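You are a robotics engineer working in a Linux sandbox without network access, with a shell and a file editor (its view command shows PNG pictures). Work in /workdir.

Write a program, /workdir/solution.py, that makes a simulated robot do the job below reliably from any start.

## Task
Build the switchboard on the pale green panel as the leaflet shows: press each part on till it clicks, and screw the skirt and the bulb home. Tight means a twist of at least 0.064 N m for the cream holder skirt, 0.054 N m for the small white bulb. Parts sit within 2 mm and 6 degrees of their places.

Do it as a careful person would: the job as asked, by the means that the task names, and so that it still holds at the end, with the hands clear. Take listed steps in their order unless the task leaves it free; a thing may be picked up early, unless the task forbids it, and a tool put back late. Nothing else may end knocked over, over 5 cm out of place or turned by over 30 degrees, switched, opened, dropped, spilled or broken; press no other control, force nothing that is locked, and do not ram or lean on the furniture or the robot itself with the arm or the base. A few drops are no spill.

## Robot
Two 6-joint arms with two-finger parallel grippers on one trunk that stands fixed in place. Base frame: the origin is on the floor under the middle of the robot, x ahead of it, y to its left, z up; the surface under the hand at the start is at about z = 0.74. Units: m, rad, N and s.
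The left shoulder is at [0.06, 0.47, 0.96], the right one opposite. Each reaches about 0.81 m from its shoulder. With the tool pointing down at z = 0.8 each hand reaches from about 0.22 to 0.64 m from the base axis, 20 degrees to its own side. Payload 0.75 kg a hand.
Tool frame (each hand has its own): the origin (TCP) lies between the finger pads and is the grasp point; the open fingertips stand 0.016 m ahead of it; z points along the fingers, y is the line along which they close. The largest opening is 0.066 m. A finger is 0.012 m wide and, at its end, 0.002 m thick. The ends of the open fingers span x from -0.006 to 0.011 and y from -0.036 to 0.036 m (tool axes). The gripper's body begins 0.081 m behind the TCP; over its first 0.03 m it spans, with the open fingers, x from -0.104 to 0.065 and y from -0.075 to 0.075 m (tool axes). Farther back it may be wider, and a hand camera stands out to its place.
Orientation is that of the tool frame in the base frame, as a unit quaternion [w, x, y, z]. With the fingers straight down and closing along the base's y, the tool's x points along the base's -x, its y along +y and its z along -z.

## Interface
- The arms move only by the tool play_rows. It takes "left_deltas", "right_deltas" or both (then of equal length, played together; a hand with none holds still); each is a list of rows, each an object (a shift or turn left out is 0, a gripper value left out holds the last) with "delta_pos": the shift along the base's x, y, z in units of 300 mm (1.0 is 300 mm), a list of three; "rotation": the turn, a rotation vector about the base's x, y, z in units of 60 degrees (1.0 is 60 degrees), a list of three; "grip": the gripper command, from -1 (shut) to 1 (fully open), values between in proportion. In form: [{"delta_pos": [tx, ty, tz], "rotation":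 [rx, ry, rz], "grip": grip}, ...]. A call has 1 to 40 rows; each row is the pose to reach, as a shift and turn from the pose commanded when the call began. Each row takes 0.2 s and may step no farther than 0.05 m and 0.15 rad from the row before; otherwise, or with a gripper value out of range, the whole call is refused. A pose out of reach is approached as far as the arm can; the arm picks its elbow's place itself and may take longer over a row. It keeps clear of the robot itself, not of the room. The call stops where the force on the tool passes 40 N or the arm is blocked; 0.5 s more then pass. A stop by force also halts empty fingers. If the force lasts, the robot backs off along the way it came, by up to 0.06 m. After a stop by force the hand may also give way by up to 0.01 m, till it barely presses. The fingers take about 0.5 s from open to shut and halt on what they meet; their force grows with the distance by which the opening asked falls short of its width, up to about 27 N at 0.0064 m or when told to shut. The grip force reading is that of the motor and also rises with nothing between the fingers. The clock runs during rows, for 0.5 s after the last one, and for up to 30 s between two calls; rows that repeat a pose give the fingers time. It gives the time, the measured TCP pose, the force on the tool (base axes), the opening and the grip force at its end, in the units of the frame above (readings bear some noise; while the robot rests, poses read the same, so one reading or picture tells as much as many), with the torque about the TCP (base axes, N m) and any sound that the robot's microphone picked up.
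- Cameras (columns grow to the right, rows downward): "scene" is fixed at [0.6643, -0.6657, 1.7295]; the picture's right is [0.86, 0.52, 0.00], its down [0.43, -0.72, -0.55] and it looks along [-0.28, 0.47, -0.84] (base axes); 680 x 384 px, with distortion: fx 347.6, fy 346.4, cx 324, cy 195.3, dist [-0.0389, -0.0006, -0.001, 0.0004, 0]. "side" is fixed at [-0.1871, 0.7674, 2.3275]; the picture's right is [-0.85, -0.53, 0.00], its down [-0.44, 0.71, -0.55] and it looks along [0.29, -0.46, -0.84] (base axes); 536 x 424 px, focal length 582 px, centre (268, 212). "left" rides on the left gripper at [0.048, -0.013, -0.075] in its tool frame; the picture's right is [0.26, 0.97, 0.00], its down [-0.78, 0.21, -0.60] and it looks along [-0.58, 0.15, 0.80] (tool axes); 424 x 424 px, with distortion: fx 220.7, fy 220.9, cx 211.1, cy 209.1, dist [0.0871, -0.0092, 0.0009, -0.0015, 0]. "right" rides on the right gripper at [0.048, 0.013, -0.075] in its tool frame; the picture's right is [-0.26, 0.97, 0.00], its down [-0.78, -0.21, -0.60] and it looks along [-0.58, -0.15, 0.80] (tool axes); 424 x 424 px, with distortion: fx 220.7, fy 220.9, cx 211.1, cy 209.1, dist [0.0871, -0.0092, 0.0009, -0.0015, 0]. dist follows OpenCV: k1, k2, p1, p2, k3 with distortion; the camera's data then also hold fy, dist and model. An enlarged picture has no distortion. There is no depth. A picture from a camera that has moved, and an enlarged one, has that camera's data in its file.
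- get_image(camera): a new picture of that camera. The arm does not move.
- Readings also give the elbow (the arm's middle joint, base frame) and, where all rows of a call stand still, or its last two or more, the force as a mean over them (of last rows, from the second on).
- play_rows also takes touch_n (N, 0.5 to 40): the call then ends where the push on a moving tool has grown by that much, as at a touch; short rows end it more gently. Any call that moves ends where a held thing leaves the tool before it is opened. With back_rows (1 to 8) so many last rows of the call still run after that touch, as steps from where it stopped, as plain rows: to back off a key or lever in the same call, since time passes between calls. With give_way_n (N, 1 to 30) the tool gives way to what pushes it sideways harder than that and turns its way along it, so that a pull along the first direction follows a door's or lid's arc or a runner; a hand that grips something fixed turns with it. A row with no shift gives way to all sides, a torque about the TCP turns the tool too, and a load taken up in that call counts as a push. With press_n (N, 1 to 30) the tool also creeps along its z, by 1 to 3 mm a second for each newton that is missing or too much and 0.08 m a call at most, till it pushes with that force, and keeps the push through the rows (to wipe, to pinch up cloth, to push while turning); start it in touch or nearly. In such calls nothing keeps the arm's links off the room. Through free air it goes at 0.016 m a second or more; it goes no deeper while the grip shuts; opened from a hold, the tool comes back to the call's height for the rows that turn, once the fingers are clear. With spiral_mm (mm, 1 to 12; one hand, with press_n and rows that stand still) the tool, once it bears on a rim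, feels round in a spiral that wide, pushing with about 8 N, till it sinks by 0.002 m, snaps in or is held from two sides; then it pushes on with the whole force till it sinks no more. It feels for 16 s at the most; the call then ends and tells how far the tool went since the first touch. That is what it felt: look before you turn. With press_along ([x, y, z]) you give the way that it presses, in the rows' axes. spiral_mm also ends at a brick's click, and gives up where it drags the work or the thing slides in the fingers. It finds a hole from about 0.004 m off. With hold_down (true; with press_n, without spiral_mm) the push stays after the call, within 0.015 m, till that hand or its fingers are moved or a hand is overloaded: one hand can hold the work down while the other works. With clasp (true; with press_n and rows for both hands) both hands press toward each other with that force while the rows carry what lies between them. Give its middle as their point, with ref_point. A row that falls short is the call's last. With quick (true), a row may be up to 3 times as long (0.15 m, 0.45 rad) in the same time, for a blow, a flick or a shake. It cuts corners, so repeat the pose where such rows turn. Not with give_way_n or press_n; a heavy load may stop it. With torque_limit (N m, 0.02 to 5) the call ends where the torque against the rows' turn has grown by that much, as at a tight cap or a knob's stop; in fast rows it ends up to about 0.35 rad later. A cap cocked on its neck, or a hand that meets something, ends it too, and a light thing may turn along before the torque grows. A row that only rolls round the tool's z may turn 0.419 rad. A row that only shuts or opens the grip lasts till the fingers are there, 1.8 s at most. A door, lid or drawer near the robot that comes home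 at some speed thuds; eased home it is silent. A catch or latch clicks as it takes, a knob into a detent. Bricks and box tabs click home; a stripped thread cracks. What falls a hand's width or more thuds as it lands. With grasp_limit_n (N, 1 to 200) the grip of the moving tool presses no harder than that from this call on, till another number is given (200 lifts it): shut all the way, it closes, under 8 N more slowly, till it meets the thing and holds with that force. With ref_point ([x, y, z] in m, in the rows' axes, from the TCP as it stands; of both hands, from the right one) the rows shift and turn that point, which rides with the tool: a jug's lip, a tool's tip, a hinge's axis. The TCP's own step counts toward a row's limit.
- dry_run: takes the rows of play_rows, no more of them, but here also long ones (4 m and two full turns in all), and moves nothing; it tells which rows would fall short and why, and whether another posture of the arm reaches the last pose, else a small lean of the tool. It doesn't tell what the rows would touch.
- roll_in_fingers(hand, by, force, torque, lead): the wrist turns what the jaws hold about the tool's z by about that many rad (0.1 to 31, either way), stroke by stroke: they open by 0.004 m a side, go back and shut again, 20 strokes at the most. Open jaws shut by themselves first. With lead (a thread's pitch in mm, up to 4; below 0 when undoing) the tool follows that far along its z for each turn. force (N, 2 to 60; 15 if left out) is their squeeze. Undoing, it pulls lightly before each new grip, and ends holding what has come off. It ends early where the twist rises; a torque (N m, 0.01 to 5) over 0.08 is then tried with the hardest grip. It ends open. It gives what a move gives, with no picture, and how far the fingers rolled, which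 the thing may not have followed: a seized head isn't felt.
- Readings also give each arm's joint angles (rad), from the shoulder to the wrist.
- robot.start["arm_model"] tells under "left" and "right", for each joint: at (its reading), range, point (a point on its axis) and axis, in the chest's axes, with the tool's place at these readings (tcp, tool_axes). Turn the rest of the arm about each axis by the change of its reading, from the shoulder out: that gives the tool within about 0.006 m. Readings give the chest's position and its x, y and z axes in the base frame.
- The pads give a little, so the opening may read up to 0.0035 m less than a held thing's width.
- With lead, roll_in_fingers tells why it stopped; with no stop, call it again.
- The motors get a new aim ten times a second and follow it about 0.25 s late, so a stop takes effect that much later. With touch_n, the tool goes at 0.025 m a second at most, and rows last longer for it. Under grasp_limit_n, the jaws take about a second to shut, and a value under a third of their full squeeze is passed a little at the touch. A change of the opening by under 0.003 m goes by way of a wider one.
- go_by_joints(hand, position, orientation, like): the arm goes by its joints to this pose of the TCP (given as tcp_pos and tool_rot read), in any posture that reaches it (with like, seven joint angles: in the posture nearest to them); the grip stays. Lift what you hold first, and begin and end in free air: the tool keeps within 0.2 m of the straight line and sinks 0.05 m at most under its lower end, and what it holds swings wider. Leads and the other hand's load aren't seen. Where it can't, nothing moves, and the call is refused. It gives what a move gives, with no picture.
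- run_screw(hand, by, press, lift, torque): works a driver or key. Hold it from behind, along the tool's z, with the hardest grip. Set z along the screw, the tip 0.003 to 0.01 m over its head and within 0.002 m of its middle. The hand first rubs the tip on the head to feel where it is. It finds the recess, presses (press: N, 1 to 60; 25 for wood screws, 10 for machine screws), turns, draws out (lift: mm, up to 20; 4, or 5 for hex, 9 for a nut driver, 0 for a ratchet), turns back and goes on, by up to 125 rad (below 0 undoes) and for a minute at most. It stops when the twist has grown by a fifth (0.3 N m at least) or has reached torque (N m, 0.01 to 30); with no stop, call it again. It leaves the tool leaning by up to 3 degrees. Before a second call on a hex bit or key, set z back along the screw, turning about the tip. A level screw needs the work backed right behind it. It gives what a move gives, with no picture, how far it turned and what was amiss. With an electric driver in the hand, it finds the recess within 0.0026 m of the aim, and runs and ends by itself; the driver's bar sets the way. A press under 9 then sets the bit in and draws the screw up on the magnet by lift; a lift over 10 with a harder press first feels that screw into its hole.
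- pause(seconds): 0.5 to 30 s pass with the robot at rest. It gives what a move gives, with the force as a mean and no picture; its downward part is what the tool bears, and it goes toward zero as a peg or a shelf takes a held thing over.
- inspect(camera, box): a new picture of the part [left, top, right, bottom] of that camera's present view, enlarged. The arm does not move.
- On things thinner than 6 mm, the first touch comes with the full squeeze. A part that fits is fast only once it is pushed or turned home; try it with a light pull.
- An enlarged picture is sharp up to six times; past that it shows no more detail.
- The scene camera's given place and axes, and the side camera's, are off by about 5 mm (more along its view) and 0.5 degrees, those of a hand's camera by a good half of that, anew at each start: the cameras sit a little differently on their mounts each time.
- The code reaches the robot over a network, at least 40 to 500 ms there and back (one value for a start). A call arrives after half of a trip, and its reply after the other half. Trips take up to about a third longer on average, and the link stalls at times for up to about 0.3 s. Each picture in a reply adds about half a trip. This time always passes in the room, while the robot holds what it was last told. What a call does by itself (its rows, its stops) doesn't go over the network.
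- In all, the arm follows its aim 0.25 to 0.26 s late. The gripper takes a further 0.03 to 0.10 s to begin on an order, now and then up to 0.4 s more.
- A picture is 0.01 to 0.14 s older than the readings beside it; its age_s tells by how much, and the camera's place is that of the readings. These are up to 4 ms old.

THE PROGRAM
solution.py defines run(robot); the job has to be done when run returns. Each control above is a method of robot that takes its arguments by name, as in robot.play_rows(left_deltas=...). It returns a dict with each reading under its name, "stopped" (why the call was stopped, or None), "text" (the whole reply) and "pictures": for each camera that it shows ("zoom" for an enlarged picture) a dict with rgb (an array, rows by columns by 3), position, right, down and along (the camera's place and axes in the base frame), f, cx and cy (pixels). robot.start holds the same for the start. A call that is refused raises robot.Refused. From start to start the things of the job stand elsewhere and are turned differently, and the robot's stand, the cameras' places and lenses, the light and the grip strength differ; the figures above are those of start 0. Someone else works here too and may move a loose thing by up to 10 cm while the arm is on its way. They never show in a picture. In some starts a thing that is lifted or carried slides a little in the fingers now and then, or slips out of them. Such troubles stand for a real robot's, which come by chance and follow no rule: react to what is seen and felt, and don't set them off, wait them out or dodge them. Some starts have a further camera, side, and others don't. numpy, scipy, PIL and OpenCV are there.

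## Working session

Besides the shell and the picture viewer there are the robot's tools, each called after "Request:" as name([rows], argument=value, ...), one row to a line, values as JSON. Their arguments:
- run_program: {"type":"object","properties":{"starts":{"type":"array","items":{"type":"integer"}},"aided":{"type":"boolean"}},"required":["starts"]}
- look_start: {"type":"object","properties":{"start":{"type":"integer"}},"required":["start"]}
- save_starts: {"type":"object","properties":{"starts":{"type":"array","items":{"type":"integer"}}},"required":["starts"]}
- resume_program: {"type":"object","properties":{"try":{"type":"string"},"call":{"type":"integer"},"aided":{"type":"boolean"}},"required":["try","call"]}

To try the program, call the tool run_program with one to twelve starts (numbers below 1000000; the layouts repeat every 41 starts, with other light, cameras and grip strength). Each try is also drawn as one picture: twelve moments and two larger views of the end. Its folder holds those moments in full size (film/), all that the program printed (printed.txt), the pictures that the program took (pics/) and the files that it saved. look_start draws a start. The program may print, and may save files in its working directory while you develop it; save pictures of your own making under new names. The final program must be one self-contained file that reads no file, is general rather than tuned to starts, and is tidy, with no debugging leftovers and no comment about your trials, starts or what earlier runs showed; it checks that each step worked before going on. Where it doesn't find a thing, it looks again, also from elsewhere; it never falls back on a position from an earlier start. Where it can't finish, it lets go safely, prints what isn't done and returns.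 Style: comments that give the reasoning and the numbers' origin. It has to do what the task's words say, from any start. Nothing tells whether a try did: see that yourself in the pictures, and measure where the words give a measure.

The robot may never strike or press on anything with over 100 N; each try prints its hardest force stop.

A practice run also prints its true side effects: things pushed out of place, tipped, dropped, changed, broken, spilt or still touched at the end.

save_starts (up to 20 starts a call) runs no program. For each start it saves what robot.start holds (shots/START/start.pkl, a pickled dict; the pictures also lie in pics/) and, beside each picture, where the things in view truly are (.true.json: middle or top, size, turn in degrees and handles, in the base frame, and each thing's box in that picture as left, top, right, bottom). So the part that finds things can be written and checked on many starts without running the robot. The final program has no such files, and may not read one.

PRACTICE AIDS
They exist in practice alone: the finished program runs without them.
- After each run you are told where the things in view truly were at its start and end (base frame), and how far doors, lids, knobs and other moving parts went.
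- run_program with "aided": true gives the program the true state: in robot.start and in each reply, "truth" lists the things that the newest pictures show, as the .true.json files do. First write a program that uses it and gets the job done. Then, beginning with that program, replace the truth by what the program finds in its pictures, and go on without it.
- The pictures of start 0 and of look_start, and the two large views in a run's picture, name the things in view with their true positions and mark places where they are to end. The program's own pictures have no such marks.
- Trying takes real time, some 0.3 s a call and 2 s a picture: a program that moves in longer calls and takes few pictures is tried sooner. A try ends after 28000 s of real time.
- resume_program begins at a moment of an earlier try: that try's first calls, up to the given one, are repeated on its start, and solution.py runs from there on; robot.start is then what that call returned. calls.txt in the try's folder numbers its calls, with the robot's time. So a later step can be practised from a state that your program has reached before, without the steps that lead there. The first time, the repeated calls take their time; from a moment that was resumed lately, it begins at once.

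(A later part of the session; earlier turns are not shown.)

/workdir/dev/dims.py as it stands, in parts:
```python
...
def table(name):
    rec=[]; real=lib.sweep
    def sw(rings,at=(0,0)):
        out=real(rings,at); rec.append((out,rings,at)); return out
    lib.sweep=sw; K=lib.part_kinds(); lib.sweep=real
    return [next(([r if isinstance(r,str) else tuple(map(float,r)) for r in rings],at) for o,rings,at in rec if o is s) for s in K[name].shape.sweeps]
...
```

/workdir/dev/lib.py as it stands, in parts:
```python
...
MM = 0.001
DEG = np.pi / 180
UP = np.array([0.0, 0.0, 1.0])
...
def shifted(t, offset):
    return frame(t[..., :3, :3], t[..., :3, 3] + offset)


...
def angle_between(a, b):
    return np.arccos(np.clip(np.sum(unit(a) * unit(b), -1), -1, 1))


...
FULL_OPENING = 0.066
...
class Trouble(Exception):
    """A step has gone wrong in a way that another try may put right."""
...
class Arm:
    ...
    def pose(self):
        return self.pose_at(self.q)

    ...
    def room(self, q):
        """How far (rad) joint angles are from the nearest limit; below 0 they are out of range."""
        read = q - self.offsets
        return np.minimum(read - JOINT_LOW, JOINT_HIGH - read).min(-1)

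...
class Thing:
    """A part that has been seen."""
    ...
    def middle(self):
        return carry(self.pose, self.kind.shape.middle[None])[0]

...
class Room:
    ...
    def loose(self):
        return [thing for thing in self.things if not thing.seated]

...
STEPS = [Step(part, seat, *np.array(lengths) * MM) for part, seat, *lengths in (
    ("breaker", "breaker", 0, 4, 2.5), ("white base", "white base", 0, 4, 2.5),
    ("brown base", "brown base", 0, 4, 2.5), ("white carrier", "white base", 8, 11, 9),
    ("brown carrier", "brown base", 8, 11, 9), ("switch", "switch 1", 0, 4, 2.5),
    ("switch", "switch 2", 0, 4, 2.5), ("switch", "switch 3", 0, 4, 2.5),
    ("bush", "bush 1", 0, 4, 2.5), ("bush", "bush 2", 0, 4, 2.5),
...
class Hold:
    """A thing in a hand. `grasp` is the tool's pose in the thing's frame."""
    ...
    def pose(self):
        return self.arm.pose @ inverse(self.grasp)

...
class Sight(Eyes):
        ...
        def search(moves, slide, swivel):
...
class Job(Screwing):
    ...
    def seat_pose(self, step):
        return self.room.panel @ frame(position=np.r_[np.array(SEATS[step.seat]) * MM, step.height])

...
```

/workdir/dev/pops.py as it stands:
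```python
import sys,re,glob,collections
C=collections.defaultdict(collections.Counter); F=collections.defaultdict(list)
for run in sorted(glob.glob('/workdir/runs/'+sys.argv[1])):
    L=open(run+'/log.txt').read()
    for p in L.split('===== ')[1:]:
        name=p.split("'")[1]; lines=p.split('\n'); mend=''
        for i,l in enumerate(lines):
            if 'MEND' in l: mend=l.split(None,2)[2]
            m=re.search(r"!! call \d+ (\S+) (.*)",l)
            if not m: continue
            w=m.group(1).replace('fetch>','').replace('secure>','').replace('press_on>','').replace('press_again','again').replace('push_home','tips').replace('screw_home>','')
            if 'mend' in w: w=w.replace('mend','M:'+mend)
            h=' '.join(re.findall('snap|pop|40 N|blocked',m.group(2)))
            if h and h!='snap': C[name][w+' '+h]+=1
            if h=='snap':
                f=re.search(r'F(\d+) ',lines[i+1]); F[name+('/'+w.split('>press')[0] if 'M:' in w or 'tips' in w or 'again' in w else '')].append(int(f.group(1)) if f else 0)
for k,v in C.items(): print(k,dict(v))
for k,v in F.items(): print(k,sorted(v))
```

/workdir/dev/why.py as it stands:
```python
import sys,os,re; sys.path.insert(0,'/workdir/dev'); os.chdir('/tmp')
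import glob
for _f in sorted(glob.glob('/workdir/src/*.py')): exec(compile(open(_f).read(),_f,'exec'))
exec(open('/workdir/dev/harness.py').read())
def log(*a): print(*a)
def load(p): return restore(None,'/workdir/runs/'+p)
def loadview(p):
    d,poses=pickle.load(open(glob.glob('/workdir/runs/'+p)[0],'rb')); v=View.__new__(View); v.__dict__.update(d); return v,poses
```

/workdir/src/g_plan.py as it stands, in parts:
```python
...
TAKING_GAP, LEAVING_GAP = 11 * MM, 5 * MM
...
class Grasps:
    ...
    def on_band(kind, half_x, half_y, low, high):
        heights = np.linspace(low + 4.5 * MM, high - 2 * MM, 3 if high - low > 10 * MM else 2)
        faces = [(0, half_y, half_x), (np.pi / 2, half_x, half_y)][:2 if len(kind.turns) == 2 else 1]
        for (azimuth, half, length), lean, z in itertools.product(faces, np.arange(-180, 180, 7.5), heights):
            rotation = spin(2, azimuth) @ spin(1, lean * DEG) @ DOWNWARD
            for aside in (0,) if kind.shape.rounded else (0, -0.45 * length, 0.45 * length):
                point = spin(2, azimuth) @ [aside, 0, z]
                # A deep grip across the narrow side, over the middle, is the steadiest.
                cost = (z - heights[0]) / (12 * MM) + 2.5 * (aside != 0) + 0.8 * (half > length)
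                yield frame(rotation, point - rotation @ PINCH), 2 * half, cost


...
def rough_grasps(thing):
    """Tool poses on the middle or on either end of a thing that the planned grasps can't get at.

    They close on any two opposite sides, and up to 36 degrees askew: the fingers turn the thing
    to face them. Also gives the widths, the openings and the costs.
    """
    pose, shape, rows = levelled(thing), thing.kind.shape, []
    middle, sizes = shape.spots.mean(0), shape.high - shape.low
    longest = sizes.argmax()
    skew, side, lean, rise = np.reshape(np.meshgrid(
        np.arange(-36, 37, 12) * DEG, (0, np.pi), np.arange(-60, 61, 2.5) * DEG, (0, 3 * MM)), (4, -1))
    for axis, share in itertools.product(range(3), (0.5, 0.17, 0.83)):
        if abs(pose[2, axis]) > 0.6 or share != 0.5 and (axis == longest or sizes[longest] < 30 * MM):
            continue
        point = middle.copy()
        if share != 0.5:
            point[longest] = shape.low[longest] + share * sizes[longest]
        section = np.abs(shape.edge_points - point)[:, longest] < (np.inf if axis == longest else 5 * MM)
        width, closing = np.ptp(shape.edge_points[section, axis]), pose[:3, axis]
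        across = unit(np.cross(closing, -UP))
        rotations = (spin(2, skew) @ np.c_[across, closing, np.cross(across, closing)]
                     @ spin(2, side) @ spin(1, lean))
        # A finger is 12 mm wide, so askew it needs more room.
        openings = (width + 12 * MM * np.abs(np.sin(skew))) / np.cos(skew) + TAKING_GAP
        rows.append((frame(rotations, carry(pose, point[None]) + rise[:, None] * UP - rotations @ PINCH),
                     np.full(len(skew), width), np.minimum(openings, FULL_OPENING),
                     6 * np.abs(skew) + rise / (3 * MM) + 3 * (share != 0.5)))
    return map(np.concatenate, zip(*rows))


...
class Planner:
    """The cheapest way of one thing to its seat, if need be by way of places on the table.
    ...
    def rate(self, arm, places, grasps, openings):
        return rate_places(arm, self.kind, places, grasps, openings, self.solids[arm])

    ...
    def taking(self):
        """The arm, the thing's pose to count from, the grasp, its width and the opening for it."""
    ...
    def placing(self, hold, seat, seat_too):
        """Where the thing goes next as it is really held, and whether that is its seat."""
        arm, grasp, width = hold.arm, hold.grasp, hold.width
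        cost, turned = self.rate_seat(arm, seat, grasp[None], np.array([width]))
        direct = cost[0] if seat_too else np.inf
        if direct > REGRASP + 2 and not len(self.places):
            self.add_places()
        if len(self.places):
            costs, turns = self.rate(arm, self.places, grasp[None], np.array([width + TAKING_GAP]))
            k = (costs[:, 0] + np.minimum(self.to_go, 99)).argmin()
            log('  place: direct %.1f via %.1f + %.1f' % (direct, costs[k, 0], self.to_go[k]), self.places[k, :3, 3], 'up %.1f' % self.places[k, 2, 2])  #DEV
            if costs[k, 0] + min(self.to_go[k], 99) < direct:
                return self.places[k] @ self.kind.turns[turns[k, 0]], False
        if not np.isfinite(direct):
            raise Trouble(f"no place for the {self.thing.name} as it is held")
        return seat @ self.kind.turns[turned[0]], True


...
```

Request:
run_program(starts=[2,3,6,8,12,13,16,17,18,19])

```text
start 2: the program ran to its end; ended at 292 s after 128 calls; force stops 0; side effects: none; picture: runs/024_start2/film.png
truly, at the start (base frame, m): black circuit breaker middle [0.554, 0.108, 0.77], turned 147.0 degrees; white fuse base middle [0.45, 0.099, 0.758], turned -64.0 degrees; white fuse carrier middle [0.556, 0.309, 0.758], turned 176.0 degrees; brown fuse base middle [0.621, 0.272, 0.758], turned -143.0 degrees; brown fuse carrier middle [0.35, 0.208, 0.753], turned -12.0 degrees; cream light switch middle [0.346, -0.142, 0.752], turned 177.0 degrees; cream light switch middle [0.619, -0.038, 0.761], turned 47.0 degrees; cream light switch middle [0.353, 0.275, 0.758], turned 143.0 degrees; rubber cable bush middle [0.348, 0.33, 0.748], turned 100.0 degrees; rubber cable bush middle [0.348, -0.018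, 0.746], turned 108.0 degrees; pilot lamp body middle [0.614, 0.19, 0.761], turned 73.0 degrees; red lamp lens middle [0.419, 0.228, 0.757], turned 165.0 degrees; grey fan regulator middle [0.528, -0.486, 0.766], turned -62.0 degrees; black regulator knob middle [0.622, -0.232, 0.757], turned -9.0 degrees; outlet contact base middle [0.389, -0.428, 0.759], turned 135.0 degrees; white outlet cover middle [0.778, -0.442, 0.746], turned 126.0 degrees
truly, at the end (base frame, m): black circuit breaker middle [0.554, 0.108, 0.77], turned 147.0 degrees; white fuse base middle [0.45, 0.099, 0.758], turned -64.0 degrees; white fuse carrier middle [0.556, 0.309, 0.758], turned 176.0 degrees; brown fuse base middle [0.621, 0.272, 0.758], turned -143.0 degrees; brown fuse carrier middle [0.35, 0.208, 0.753], turned -12.0 degrees; cream light switch middle [0.346, -0.142, 0.752], turned 177.0 degrees; cream light switch middle [0.619, -0.038, 0.761], turned 47.0 degrees; cream light switch middle [0.353, 0.275, 0.758], turned 143.0 degrees; rubber cable bush middle [0.348, 0.33, 0.748], turned 100.0 degrees; rubber cable bush middle [0.348, -0.018, 0.746], turned 108.0 degrees; pilot lamp body middle [0.614, 0.19, 0.761], turned 73.0 degrees; red lamp lens middle [0.419, 0.228, 0.757], turned 165.0 degrees; grey fan regulator middle [0.528, -0.486, 0.766], turned -62.0 degrees; black regulator knob middle [0.622, -0.232, 0.757], turned -9.0 degrees; outlet contact base middle [0.389, -0.428, 0.759], turned 135.0 degrees; white outlet cover middle [0.778, -0.442, 0.746], turned 126.0 degrees

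start 3: the program ran to its end; ended at 227 s after 115 calls; force stops 0; side effects: none; picture: runs/024_start3/film.png
truly, at the start (base frame, m): black circuit breaker middle [0.511, 0.171, 0.77], turned -57.0 degrees; white fuse base middle [0.377, 0.355, 0.749], turned -21.0 degrees; white fuse carrier middle [0.492, 0.277, 0.762], turned 60.0 degrees; brown fuse base middle [0.435, 0.242, 0.758], turned -178.0 degrees; brown fuse carrier middle [0.483, 0.361, 0.753], turned -82.0 degrees; cream light switch middle [0.3, -0.181, 0.757], turned -93.0 degrees; cream light switch middle [0.356, 0.177, 0.761], turned 113.0 degrees; cream light switch middle [0.623, 0.034, 0.757], turned -107.0 degrees; rubber cable bush middle [0.515, 0.062, 0.757], turned 116.0 degrees; rubber cable bush middle [0.518, -0.276, 0.757], turned -12.0 degrees; pilot lamp body middle [0.651, 0.161, 0.752], turned 104.0 degrees; red lamp lens middle [0.287, 0.009, 0.748], turned 125.0 degrees; grey fan regulator middle [0.617, -0.341, 0.763], turned -21.0 degrees; black regulator knob middle [0.457, -0.384, 0.757], turned 118.0 degrees; outlet contact base middle [0.341, -0.481, 0.759], turned 89.0 degrees; white outlet cover middle [0.307, -0.232, 0.753], turned 89.0 degrees
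truly, at the end (base frame, m): black circuit breaker middle [0.511, 0.171, 0.77], turned -57.0 degrees; white fuse base middle [0.377, 0.355, 0.749], turned -21.0 degrees; white fuse carrier middle [0.492, 0.277, 0.762], turned 60.0 degrees; brown fuse base middle [0.435, 0.242, 0.758], turned -178.0 degrees; brown fuse carrier middle [0.483, 0.361, 0.753], turned -82.0 degrees; cream light switch middle [0.3, -0.181, 0.757], turned -93.0 degrees; cream light switch middle [0.356, 0.177, 0.761], turned 113.0 degrees; cream light switch middle [0.623, 0.035, 0.757], turned -106.0 degrees; rubber cable bush middle [0.515, 0.062, 0.757], turned 116.0 degrees; rubber cable bush middle [0.445, -0.294, 0.757], turned -8.0 degrees; pilot lamp body middle [0.651, 0.161, 0.752], turned 104.0 degrees; red lamp lens middle [0.287, 0.009, 0.748], turned 125.0 degrees; grey fan regulator middle [0.617, -0.341, 0.763], turned -21.0 degrees; black regulator knob middle [0.457, -0.384, 0.757], turned 118.0 degrees; outlet contact base middle [0.341, -0.481, 0.759], turned 89.0 degrees; white outlet cover middle [0.307, -0.232, 0.753], turned 89.0 degrees

start 6: the program ran to its end; ended at 262 s after 117 calls; force stops 0; side effects: none; picture: runs/024_start6/film.png
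truly, at the start (base frame, m): black circuit breaker middle [0.615, 0.344, 0.768], turned -24.0 degrees; white fuse base middle [0.509, 0.358, 0.758], turned -168.0 degrees; white fuse carrier middle [0.616, 0.188, 0.753], turned -174.0 degrees; brown fuse base middle [0.511, 0.487, 0.749], turned 128.0 degrees; brown fuse carrier middle [0.416, 0.524, 0.753], turned -24.0 degrees; cream light switch middle [0.624, 0.069, 0.752], turned -170.0 degrees; cream light switch middle [0.383, 0.273, 0.761], turned -54.0 degrees; cream light switch middle [0.3, 0.25, 0.757], turned -62.0 degrees; rubber cable bush middle [0.491, 0.18, 0.757], turned -45.0 degrees; rubber cable bush middle [0.323, -0.097, 0.757], turned 157.0 degrees; pilot lamp body middle [0.319, 0.387, 0.761], turned 129.0 degrees; red lamp lens middle [0.279, 0.426, 0.748], turned 75.0 degrees; grey fan regulator middle [0.366, -0.421, 0.761], turned -104.0 degrees; black regulator knob middle [0.277, 0.015, 0.748], turned 21.0 degrees; outlet contact base middle [0.304, -0.278, 0.756], turned 0.0 degrees; white outlet cover middle [0.41, -0.162, 0.755], turned 30.0 degrees
truly, at the end (base frame, m): black circuit breaker middle [0.615, 0.344, 0.768], turned -24.0 degrees; white fuse base middle [0.509, 0.358, 0.758], turned -168.0 degrees; white fuse carrier middle [0.616, 0.188, 0.753], turned -174.0 degrees; brown fuse base middle [0.511, 0.487, 0.749], turned 128.0 degrees; brown fuse carrier middle [0.416, 0.524, 0.753], turned -24.0 degrees; cream light switch middle [0.624, 0.069, 0.752], turned -170.0 degrees; cream light switch middle [0.383, 0.273, 0.761], turned -54.0 degrees; cream light switch middle [0.3, 0.25, 0.757], turned -62.0 degrees; rubber cable bush middle [0.491, 0.18, 0.757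], turned -45.0 degrees; rubber cable bush middle [0.323, -0.097, 0.757], turned 157.0 degrees; pilot lamp body middle [0.319, 0.387, 0.761], turned 129.0 degrees; red lamp lens middle [0.279, 0.426, 0.748], turned 75.0 degrees; grey fan regulator middle [0.366, -0.421, 0.761], turned -104.0 degrees; black regulator knob middle [0.277, 0.015, 0.748], turned 21.0 degrees; outlet contact base middle [0.304, -0.278, 0.756], turned 0.0 degrees; white outlet cover middle [0.41, -0.162, 0.755], turned 30.0 degrees

start 8: the program ran to its end; ended at 277 s after 131 calls; force stops 0; side effects: none; picture: runs/024_start8/film.png
truly, at the start (base frame, m): black circuit breaker middle [0.467, 0.372, 0.77], turned -26.0 degrees; white fuse base middle [0.665, 0.373, 0.756], turned -108.0 degrees; white fuse carrier middle [0.345, 0.439, 0.753], turned 135.0 degrees; brown fuse base middle [0.56, 0.393, 0.758], turned -60.0 degrees; brown fuse carrier middle [0.571, 0.314, 0.762], turned -164.0 degrees; cream light switch middle [0.389, 0.179, 0.761], turned -13.0 degrees; cream light switch middle [0.635, 0.263, 0.761], turned -101.0 degrees; cream light switch middle [0.444, 0.245, 0.761], turned -65.0 degrees; rubber cable bush middle [0.366, 0.116, 0.757], turned -170.0 degrees; rubber cable bush middle [0.443, 0.436, 0.748], turned -172.0 degrees; pilot lamp body middle [0.668, 0.161, 0.752], turned -59.0 degrees; red lamp lens middle [0.351, 0.264, 0.748], turned -11.0 degrees; grey fan regulator middle [0.647, -0.191, 0.766], turned -15.0 degrees; black regulator knob middle [0.347, -0.176, 0.748], turned 155.0 degrees; outlet contact base middle [0.569, -0.209, 0.759], turned 44.0 degrees; white outlet cover middle [0.545, -0.409, 0.755], turned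 178.0 degrees
truly, at the end (base frame, m): black circuit breaker middle [0.467, 0.372, 0.77], turned -26.0 degrees; white fuse base middle [0.665, 0.373, 0.756], turned -108.0 degrees; white fuse carrier middle [0.345, 0.439, 0.753], turned 135.0 degrees; brown fuse base middle [0.56, 0.393, 0.758], turned -60.0 degrees; brown fuse carrier middle [0.571, 0.314, 0.762], turned -164.0 degrees; cream light switch middle [0.389, 0.179, 0.761], turned -13.0 degrees; cream light switch middle [0.635, 0.263, 0.761], turned -101.0 degrees; cream light switch middle [0.444, 0.245, 0.761], turned -65.0 degrees; rubber cable bush middle [0.366, 0.116, 0.757], turned -170.0 degrees; rubber cable bush middle [0.443, 0.436, 0.748], turned -172.0 degrees; pilot lamp body middle [0.668, 0.161, 0.752], turned -59.0 degrees; red lamp lens middle [0.351, 0.264, 0.748], turned -11.0 degrees; grey fan regulator middle [0.647, -0.191, 0.766], turned -15.0 degrees; black regulator knob middle [0.347, -0.176, 0.748], turned 155.0 degrees; outlet contact base middle [0.569, -0.209, 0.759], turned 44.0 degrees; white outlet cover middle [0.545, -0.409, 0.755], turned 178.0 degrees

start 12: the program ran to its end; ended at 252 s after 111 calls; force stops 0; side effects: none; picture: runs/024_start12/film.png
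truly, at the start (base frame, m): black circuit breaker middle [0.359, 0.265, 0.77], turned -49.0 degrees; white fuse base middle [0.425, 0.444, 0.749], turned 120.0 degrees; white fuse carrier middle [0.287, 0.177, 0.753], turned -177.0 degrees; brown fuse base middle [0.337, 0.46, 0.749], turned -169.0 degrees; brown fuse carrier middle [0.541, 0.176, 0.762], turned -61.0 degrees; cream light switch middle [0.69, 0.303, 0.752], turned -172.0 degrees; cream light switch middle [0.621, 0.266, 0.757], turned -123.0 degrees; cream light switch middle [0.344, 0.329, 0.761], turned 83.0 degrees; rubber cable bush middle [0.283, 0.111, 0.748], turned 159.0 degrees; rubber cable bush middle [0.476, 0.202, 0.757], turned 40.0 degrees; pilot lamp body middle [0.632, 0.443, 0.752], turned 107.0 degrees; red lamp lens middle [0.562, 0.394, 0.757], turned -178.0 degrees; grey fan regulator middle [0.389, -0.286, 0.766], turned -87.0 degrees; black regulator knob middle [0.33, -0.291, 0.757], turned -70.0 degrees; outlet contact base middle [0.438, -0.509, 0.75], turned 82.0 degrees; white outlet cover middle [0.403, -0.437, 0.755], turned -2.0 degrees
truly, at the end (base frame, m): black circuit breaker middle [0.359, 0.265, 0.77], turned -49.0 degrees; white fuse base middle [0.425, 0.444, 0.749], turned 120.0 degrees; white fuse carrier middle [0.287, 0.177, 0.753], turned -177.0 degrees; brown fuse base middle [0.337, 0.46, 0.749], turned -169.0 degrees; brown fuse carrier middle [0.541, 0.176, 0.762], turned -61.0 degrees; cream light switch middle [0.69, 0.303, 0.752], turned -172.0 degrees; cream light switch middle [0.621, 0.266, 0.757], turned -123.0 degrees; cream light switch middle [0.344, 0.329, 0.761], turned 83.0 degrees; rubber cable bush middle [0.283, 0.111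, 0.748], turned 159.0 degrees; rubber cable bush middle [0.476, 0.202, 0.757], turned 40.0 degrees; pilot lamp body middle [0.632, 0.443, 0.752], turned 107.0 degrees; red lamp lens middle [0.562, 0.394, 0.757], turned -178.0 degrees; grey fan regulator middle [0.389, -0.286, 0.766], turned -87.0 degrees; black regulator knob middle [0.33, -0.291, 0.757], turned -70.0 degrees; outlet contact base middle [0.438, -0.509, 0.75], turned 82.0 degrees; white outlet cover middle [0.403, -0.437, 0.755], turned -2.0 degrees

start 13: the program ran to its end; ended at 287 s after 122 calls; force stops 0; side effects: none; picture: runs/024_start13/film.png
truly, at the start (base frame, m): black circuit breaker middle [0.591, -0.182, 0.77], turned 101.0 degrees; white fuse base middle [0.399, 0.25, 0.758], turned 127.0 degrees; white fuse carrier middle [0.634, -0.029, 0.751], turned -153.0 degrees; brown fuse base middle [0.627, 0.093, 0.749], turned 3.0 degrees; brown fuse carrier middle [0.316, 0.255, 0.762], turned -61.0 degrees; cream light switch middle [0.328, 0.071, 0.761], turned 149.0 degrees; cream light switch middle [0.426, 0.367, 0.752], turned -68.0 degrees; cream light switch middle [0.42, 0.091, 0.761], turned -117.0 degrees; rubber cable bush middle [0.497, 0.125, 0.757], turned -164.0 degrees; pilot lamp body middle [0.419, 0.313, 0.749], turned 90.0 degrees; red lamp lens middle [0.557, 0.195, 0.757], turned -51.0 degrees; grey fan regulator middle [0.603, -0.249, 0.766], turned 130.0 degrees; black regulator knob middle [0.514, -0.414, 0.757], turned 34.0 degrees; outlet contact base middle [0.582, -0.336, 0.759], turned 34.0 degrees; white outlet cover middle [0.445, -0.397, 0.755], turned -35.0 degrees; lamp holder base middle [0.3, -0.259, 0.765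], turned -178.0 degrees
truly, at the end (base frame, m): black circuit breaker middle [0.591, -0.182, 0.77], turned 101.0 degrees; white fuse base middle [0.399, 0.25, 0.758], turned 127.0 degrees; white fuse carrier middle [0.634, -0.029, 0.751], turned -153.0 degrees; brown fuse base middle [0.627, 0.093, 0.749], turned 3.0 degrees; brown fuse carrier middle [0.316, 0.255, 0.762], turned -61.0 degrees; cream light switch middle [0.328, 0.071, 0.761], turned 149.0 degrees; cream light switch middle [0.426, 0.367, 0.752], turned -68.0 degrees; cream light switch middle [0.42, 0.091, 0.761], turned -117.0 degrees; rubber cable bush middle [0.497, 0.125, 0.757], turned -164.0 degrees; pilot lamp body middle [0.419, 0.313, 0.749], turned 90.0 degrees; red lamp lens middle [0.557, 0.195, 0.757], turned -51.0 degrees; grey fan regulator middle [0.603, -0.249, 0.766], turned 130.0 degrees; black regulator knob middle [0.514, -0.414, 0.757], turned 34.0 degrees; outlet contact base middle [0.582, -0.336, 0.759], turned 34.0 degrees; white outlet cover middle [0.445, -0.397, 0.755], turned -35.0 degrees; lamp holder base middle [0.3, -0.259, 0.765], turned -178.0 degrees

start 16: the program ran to its end; ended at 235 s after 110 calls; force stops 0; side effects: none; picture: runs/024_start16/film.png
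truly, at the start (base frame, m): black circuit breaker middle [0.581, 0.083, 0.77], turned 140.0 degrees; white fuse base middle [0.685, 0.33, 0.749], turned -169.0 degrees; white fuse carrier middle [0.339, 0.287, 0.762], turned 121.0 degrees; brown fuse base middle [0.476, 0.459, 0.749], turned -153.0 degrees; brown fuse carrier middle [0.574, 0.352, 0.762], turned 41.0 degrees; cream light switch middle [0.293, 0.205, 0.752], turned 9.0 degrees; cream light switch middle [0.461, 0.358, 0.761], turned 36.0 degrees; cream light switch middle [0.355, 0.414, 0.757], turned 0.0 degrees; rubber cable bush middle [0.496, 0.184, 0.757], turned 51.0 degrees; rubber cable bush middle [0.564, 0.303, 0.757], turned -83.0 degrees; pilot lamp body middle [0.528, 0.336, 0.761], turned 109.0 degrees; red lamp lens middle [0.386, 0.361, 0.757], turned 44.0 degrees; grey fan regulator middle [0.597, -0.288, 0.766], turned 147.0 degrees; black regulator knob middle [0.306, -0.383, 0.753], turned -5.0 degrees; outlet contact base middle [0.412, -0.47, 0.755], turned 25.0 degrees; white outlet cover middle [0.529, -0.417, 0.755], turned 36.0 degrees
truly, at the end (base frame, m): black circuit breaker middle [0.581, 0.083, 0.77], turned 140.0 degrees; white fuse base middle [0.685, 0.33, 0.749], turned -169.0 degrees; white fuse carrier middle [0.339, 0.287, 0.762], turned 121.0 degrees; brown fuse base middle [0.476, 0.459, 0.749], turned -153.0 degrees; brown fuse carrier middle [0.574, 0.352, 0.762], turned 41.0 degrees; cream light switch middle [0.293, 0.205, 0.752], turned 9.0 degrees; cream light switch middle [0.461, 0.358, 0.761], turned 36.0 degrees; cream light switch middle [0.355, 0.414, 0.757], turned 0.0 degrees; rubber cable bush middle [0.496, 0.184, 0.757], turned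 51.0 degrees; rubber cable bush middle [0.564, 0.303, 0.757], turned -83.0 degrees; pilot lamp body middle [0.528, 0.336, 0.761], turned 109.0 degrees; red lamp lens middle [0.386, 0.361, 0.757], turned 44.0 degrees; grey fan regulator middle [0.597, -0.288, 0.766], turned 147.0 degrees; black regulator knob middle [0.306, -0.383, 0.753], turned -5.0 degrees; outlet contact base middle [0.412, -0.47, 0.755], turned 25.0 degrees; white outlet cover middle [0.529, -0.417, 0.755], turned 36.0 degrees

start 17: the program ran to its end; ended at 223 s after 116 calls; force stops 0; side effects: none; picture: runs/024_start17/film.png
truly, at the start (base frame, m): black circuit breaker middle [0.411, 0.128, 0.77], turned -2.0 degrees; white fuse base middle [0.294, 0.258, 0.758], turned 117.0 degrees; white fuse carrier middle [0.445, 0.414, 0.753], turned 157.0 degrees; brown fuse base middle [0.473, 0.177, 0.758], turned 80.0 degrees; brown fuse carrier middle [0.329, 0.096, 0.762], turned -57.0 degrees; cream light switch middle [0.49, 0.305, 0.761], turned -131.0 degrees; cream light switch middle [0.257, -0.126, 0.758], turned -27.0 degrees; cream light switch middle [0.587, 0.157, 0.752], turned -151.0 degrees; rubber cable bush middle [0.57, -0.146, 0.746], turned 90.0 degrees; rubber cable bush middle [0.512, -0.115, 0.757], turned -144.0 degrees; pilot lamp body middle [0.246, 0.203, 0.752], turned -57.0 degrees; red lamp lens middle [0.621, 0.251, 0.748], turned -119.0 degrees; grey fan regulator middle [0.36, -0.259, 0.766], turned 30.0 degrees; black regulator knob middle [0.57, -0.306, 0.748], turned -126.0 degrees; outlet contact base middle [0.496, -0.462, 0.759], turned 103.0 degrees; white outlet cover middle [0.315, -0.44, 0.755], turned -55.0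 degrees
truly, at the end (base frame, m): black circuit breaker middle [0.411, 0.128, 0.77], turned -2.0 degrees; white fuse base middle [0.294, 0.258, 0.758], turned 117.0 degrees; white fuse carrier middle [0.445, 0.414, 0.753], turned 157.0 degrees; brown fuse base middle [0.473, 0.177, 0.758], turned 80.0 degrees; brown fuse carrier middle [0.329, 0.096, 0.762], turned -57.0 degrees; cream light switch middle [0.49, 0.305, 0.761], turned -131.0 degrees; cream light switch middle [0.257, -0.126, 0.758], turned -27.0 degrees; cream light switch middle [0.587, 0.157, 0.752], turned -151.0 degrees; rubber cable bush middle [0.57, -0.146, 0.746], turned 90.0 degrees; rubber cable bush middle [0.512, -0.115, 0.757], turned -144.0 degrees; pilot lamp body middle [0.246, 0.203, 0.752], turned -57.0 degrees; red lamp lens middle [0.621, 0.251, 0.748], turned -119.0 degrees; grey fan regulator middle [0.36, -0.259, 0.766], turned 30.0 degrees; black regulator knob middle [0.57, -0.306, 0.748], turned -126.0 degrees; outlet contact base middle [0.496, -0.462, 0.759], turned 103.0 degrees; white outlet cover middle [0.315, -0.44, 0.755], turned -55.0 degrees

start 18: the program ran to its end; ended at 223 s after 117 calls; force stops 0; side effects: none; picture: runs/024_start18/film.png
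truly, at the start (base frame, m): black circuit breaker middle [0.548, 0.104, 0.77], turned 170.0 degrees; white fuse base middle [0.628, 0.033, 0.749], turned -179.0 degrees; white fuse carrier middle [0.399, 0.327, 0.753], turned -89.0 degrees; brown fuse base middle [0.521, 0.224, 0.758], turned 173.0 degrees; brown fuse carrier middle [0.536, 0.29, 0.762], turned -73.0 degrees; cream light switch middle [0.382, -0.281, 0.761], turned -88.0 degrees; cream light switch middle [0.639, 0.126, 0.752], turned -145.0 degrees; cream light switch middle [0.405, 0.112, 0.761], turned 2.0 degrees; rubber cable bush middle [0.345, 0.358, 0.748], turned 125.0 degrees; rubber cable bush middle [0.563, -0.143, 0.757], turned 16.0 degrees; pilot lamp body middle [0.299, 0.047, 0.749], turned -87.0 degrees; red lamp lens middle [0.285, 0.274, 0.748], turned 54.0 degrees; grey fan regulator middle [0.338, -0.392, 0.766], turned -4.0 degrees; black regulator knob middle [0.585, -0.363, 0.757], turned -44.0 degrees; outlet contact base middle [0.406, -0.455, 0.759], turned -177.0 degrees; white outlet cover middle [0.459, -0.598, 0.746], turned 7.0 degrees
truly, at the end (base frame, m): black circuit breaker middle [0.548, 0.104, 0.77], turned 170.0 degrees; white fuse base middle [0.628, 0.033, 0.749], turned -179.0 degrees; white fuse carrier middle [0.399, 0.327, 0.753], turned -89.0 degrees; brown fuse base middle [0.521, 0.224, 0.758], turned 173.0 degrees; brown fuse carrier middle [0.536, 0.29, 0.762], turned -73.0 degrees; cream light switch middle [0.382, -0.281, 0.761], turned -88.0 degrees; cream light switch middle [0.639, 0.126, 0.752], turned -145.0 degrees; cream light switch middle [0.405, 0.112, 0.761], turned 2.0 degrees; rubber cable bush middle [0.345, 0.358,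 0.748], turned 125.0 degrees; rubber cable bush middle [0.563, -0.143, 0.757], turned 16.0 degrees; pilot lamp body middle [0.299, 0.047, 0.749], turned -87.0 degrees; red lamp lens middle [0.285, 0.274, 0.748], turned 54.0 degrees; grey fan regulator middle [0.338, -0.392, 0.766], turned -4.0 degrees; black regulator knob middle [0.585, -0.363, 0.757], turned -44.0 degrees; outlet contact base middle [0.406, -0.455, 0.759], turned -177.0 degrees; white outlet cover middle [0.459, -0.598, 0.746], turned 7.0 degrees

start 19: the program ran to its end; ended at 237 s after 120 calls; force stops 0; side effects: none; picture: runs/024_start19/film.png
truly, at the start (base frame, m): black circuit breaker middle [0.573, -0.065, 0.77], turned -27.0 degrees; white fuse base middle [0.548, 0.17, 0.758], turned -13.0 degrees; white fuse carrier middle [0.346, 0.222, 0.762], turned -154.0 degrees; brown fuse base middle [0.407, 0.08, 0.758], turned -171.0 degrees; brown fuse carrier middle [0.498, 0.306, 0.759], turned 7.0 degrees; cream light switch middle [0.623, 0.23, 0.757], turned 90.0 degrees; cream light switch middle [0.34, 0.336, 0.752], turned -75.0 degrees; cream light switch middle [0.562, 0.268, 0.761], turned 44.0 degrees; rubber cable bush middle [0.405, 0.307, 0.746], turned 179.0 degrees; rubber cable bush middle [0.573, 0.0, 0.757], turned 113.0 degrees; pilot lamp body middle [0.466, 0.351, 0.752], turned 58.0 degrees; red lamp lens middle [0.348, 0.076, 0.757], turned 39.0 degrees; grey fan regulator middle [0.573, -0.338, 0.766], turned 63.0 degrees; black regulator knob middle [0.373, -0.446, 0.757], turned 31.0 degrees; outlet contact base middle [0.534, -0.488, 0.759], turned -77.0 degrees; white outlet cover middle [0.322, -0.354, 0.755], turned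 91.0 degrees
truly, at the end (base frame, m): black circuit breaker middle [0.573, -0.065, 0.77], turned -27.0 degrees; white fuse base middle [0.548, 0.17, 0.758], turned -13.0 degrees; white fuse carrier middle [0.346, 0.222, 0.762], turned -154.0 degrees; brown fuse base middle [0.407, 0.08, 0.758], turned -171.0 degrees; brown fuse carrier middle [0.498, 0.306, 0.759], turned 7.0 degrees; cream light switch middle [0.623, 0.23, 0.757], turned 90.0 degrees; cream light switch middle [0.34, 0.336, 0.752], turned -75.0 degrees; cream light switch middle [0.562, 0.268, 0.761], turned 44.0 degrees; rubber cable bush middle [0.405, 0.307, 0.746], turned 179.0 degrees; rubber cable bush middle [0.573, 0.0, 0.757], turned 113.0 degrees; pilot lamp body middle [0.466, 0.351, 0.752], turned 58.0 degrees; red lamp lens middle [0.348, 0.076, 0.757], turned 39.0 degrees; grey fan regulator middle [0.573, -0.338, 0.766], turned 63.0 degrees; black regulator knob middle [0.373, -0.446, 0.757], turned 31.0 degrees; outlet contact base middle [0.534, -0.488, 0.759], turned -77.0 degrees; white outlet cover middle [0.322, -0.354, 0.755], turned 91.0 degrees
```

```bash
cd /workdir
python3 - <<'E'
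import re
p='/workdir/src/g_plan.py'; s=open(p).read()
s=s.replace('''            for aside in (0,) if kind.shape.rounded else (0, -0.45 * length, 0.45 * length):
''','''            # A thin round part that lies is gripped above its axis, or the tips would meet the table.
            share = 0.45 if not kind.shape.rounded else 0.35 * (length < 10 * MM)
            for aside in {0, -share * length, share * length}:
''')
s=s.replace('''    They close on any two opposite sides, and up to 36 degrees askew: the fingers turn the thing
    to face them. Also gives the widths, the openings and the costs.''','''    They close on any two opposite sides, up to 48 degrees askew. Also gives the widths, the
    openings and the costs.''')
s=s.replace("np.arange(-36, 37, 12) * DEG","np.arange(-48, 49, 8) * DEG")
s=s.replace('''                     np.full(len(skew), width), np.minimum(openings, FULL_OPENING),
                     6 * np.abs(skew) + rise / (3 * MM) + 3 * (share != 0.5)))''','''                     np.full(len(skew), width), np.minimum(openings, FULL_OPENING),
                     6 * np.abs(skew) + rise / (3 * MM) + 3 * (share != 0.5)
                     + np.maximum(openings - FULL_OPENING, 0) / MM))''')
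s=s.replace('''        if len(self.places):
            costs, turns = self.rate(arm, self.places, grasp[None], np.array([width + TAKING_GAP]))
            k = (costs[:, 0] + np.minimum(self.to_go, 99)).argmin()
            log('  place: direct %.1f via %.1f + %.1f' % (direct, costs[k, 0], self.to_go[k]), self.places[k, :3, 3], 'up %.1f' % self.places[k, 2, 2])  #DEV
            if costs[k, 0] + min(self.to_go[k], 99) < direct:
                return self.places[k] @ self.kind.turns[turns[k, 0]], False
''','''        # If the part has slid till the fingertips stand out below it, it has to drop a little.
        for drop in (0, 3 * MM, 6 * MM, 10 * MM) if len(self.places) else ():
            places = shifted(self.places, drop * UP)
            costs, turns = self.rate(arm, places, grasp[None], np.array([width + TAKING_GAP]))
            costs = costs[:, 0] + np.minimum(self.to_go, 99) + drop / MM
            k = costs.argmin()
            log('  place: direct %.1f via %.1f (%.1f)' % (direct, costs[k], self.to_go[k]), places[k, :3, 3], 'up %.1f' % places[k, 2, 2]) if costs[k] < np.inf else 0  #DEV
            if costs[k] < direct:
                return places[k] @ self.kind.turns[turns[k, 0]], False
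''')
open(p,'w').write(s)
E
cat > dev/sim.py <<'E'
exec(open('/workdir/dev/why.py').read())
import copy
MSG=[]
def log(*a): MSG.append(' '.join(str(x) for x in a))
def state_of(s):
    for p in ('025_start%d/state_end.pkl','024_start%d/state_end.pkl','023_start%d/state_00.pkl'):
        if os.path.exists('/workdir/runs/'+p%s): return load(p%s)
def move(job,t,step,to_seat=True):
    seat=job.seat_pose(step); n=[]
    for _ in range(6):
        pl=Planner(job.arms,job.room,t,seat,job.rng); MSG.clear(); arm,pose,grasp,w,op=pl.taking()
        h=Hold(arm,t,grasp,w); n.append(arm.name[0]+('R' if 'ROUGH' in MSG[-1] else '')+'%.0f'%(angle_between((pose@grasp)[:3,2],-UP)/DEG)+':'+re.search(r'total (\S+)',MSG[-1]).group(1))
        goal,is_seat=pl.placing(h,seat,to_seat); t.pose=goal
        if is_seat: t.seated=True; t.pose=seat
        if is_seat or not to_seat: return n
    raise Trouble('loop '+str(n))
for s in map(int,sys.argv[1:]):
    job=state_of(s); t0=time.process_time(); out=[]
    have=collections.Counter(t.name for t in job.room.things); want=collections.Counter(job.wanted)
    print('##',s,'missing',dict(want-have),'extra',dict(have-want))
    if hasattr(job,'hemmed_in'):
        for t,step in job.hemmed_in():
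            p=t.middle[:2]*1e3
            try: print('   early',t.name,p.round(),move(job,t,step,False))
            except Trouble as e: print('   early FAIL',t.name,p.round(),e)
    for step in STEPS:
        ts=[t for t in job.room.loose() if t.name==step.part]
        if not ts: ts=[Thing(step.part,job.kinds[step.part],job.seat_pose(step))]; ts[0].seated=True; job.room.things+=ts; continue
        t=min(ts,key=lambda t:np.linalg.norm(t.middle-job.seat_pose(step)[:3,3])-t.quality); p=t.middle[:2]*1e3; a=angle_between(t.pose[:3,2],UP)/DEG
        try:
            n=move(job,t,step)
            if len(n)>2 or 'R' in ''.join(n) or float(n[0].split(':')[1])>22: print('  ',t.name,p.round(),'%.0f'%a,n)
        except Trouble as e:
            print('   FAIL',t.name,p.round(),'%.0f'%a,e); t.pose=job.seat_pose(step); t.seated=True
    print('   cpu %.0f'%(time.process_time()-t0),flush=True)
E
(python3 dev/sim.py 4 7 9 10 14 15 0 1 5 11 > /tmp/s1.txt 2>&1 & python3 dev/sim.py 2 3 6 8 12 13 16 17 18 19 > /tmp/s2.txt 2>&1; wait); cat /tmp/s1.txt /tmp/s2.txt | grep -v cpu; grep cpu /tmp/s1.txt | tr '\n' ' '
```

```text
Still running in the background as job /tmp/bash_jobs.1000/b9566ade360f (pid 7609).
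```

```bash
cat /tmp/s1.txt /tmp/s2.txt
```

```text
## 4 missing {} extra {}
   breaker [522. 204.] 0 ['lR0:13.2', 'r52:13.8', 'r8:1.2']
   bush [ 305. -128.] 90 ['rR0:19.6', 'l52:12.4']
   cpu 85
## 7 missing {'knob': 1} extra {}
   brown base [304. 173.] 180 ['l37:20.1', 'r45:10.8', 'r0:0.9']
   bush [306. -49.] 84 ['rR0:20.2', 'r38:12.9', 'r0:0.6']
   cpu 100
## 9 missing {} extra {}
   breaker [728. 238.] 0 ['lR40:20.8']
   brown base [604.  31.] 0 ['rR45:24.9', 'r23:4.4']
   bush [314. 402.] 94 ['lR7:19.7', 'l60:12.2']
   cpu 82
## 10 missing {} extra {'white base': 1, 'cover': 1}
   breaker [629.  83.] 20 ['lR38:24.0', 'l23:3.8']
   brown base [584.  13.] 0 ['rR43:22.7', 'r8:1.5']
   cpu 57
## 14 missing {} extra {}
   FAIL bush [612.  64.] 0 no grasp takes the bush to its seat
   cpu 32
## 15 missing {} extra {}
   white base [710. 273.] 5 ['lR35:21.0', 'l0:18.2', 'r38:11.8']
   brown base [377. 331.] 0 ['lR0:15.4', 'lR0:15.3', 'lR0:15.3', 'l0:15.8', 'r37:9.4']
   white carrier [645.  41.] 0 ['lR45:27.6', 'r30:6.2']
   brown carrier [592. 373.] 90 ['lR0:21.0', 'r38:11.9', 'r23:3.0']
   FAIL bush [611.  -0.] 180 no grasp takes the bush to its seat
   cpu 155
## 2 missing {} extra {}
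   breaker [556. 106.] 0 ['lR28:24.1', 'r37:12.9']
   FAIL switch [620. -42.] 0 no grasp takes the switch to its seat
   cover [ 775. -447.] 0 ['rR48:19.1', 'r0:0.8']
   cpu 83
## 3 missing {} extra {}
   cpu 44
## 6 missing {} extra {}
   breaker [620. 337.] 19 ['lR45:18.1', 'l0:0.7']
   switch [626.  62.] 0 ['lR38:20.5', 'l0:0.7']
   cpu 15
## 8 missing {'skirt': 1} extra {}
   cpu 26
## 12 missing {} extra {}
   cpu 13
## 13 missing {} extra {}
   brown base [628.  99.] 0 ['lR45:16.0', 'r38:8.7']
   white carrier [637. -23.] 64 ['rR48:26.8', 'r45:10.2', 'r8:1.2']
   cpu 68
## 16 missing {} extra {}
   breaker [582.  84.] 4 ['lR28:18.7']
   cpu 13
## 17 missing {'brown carrier': 1} extra {}
   bush [ 567. -150.] 90 ['rR13:19.9', 'l30:13.3', 'l0:0.7']
   cpu 65
## 18 missing {} extra {}
   white base [630.  38.] 3 ['lR50:25.3', 'r15:3.1']
   lamp body [301.  50.] 90 ['l0:18.0', 'l45:11.2', 'r0:0.7']
   cpu 85
## 19 missing {} extra {}
   cpu 51
```

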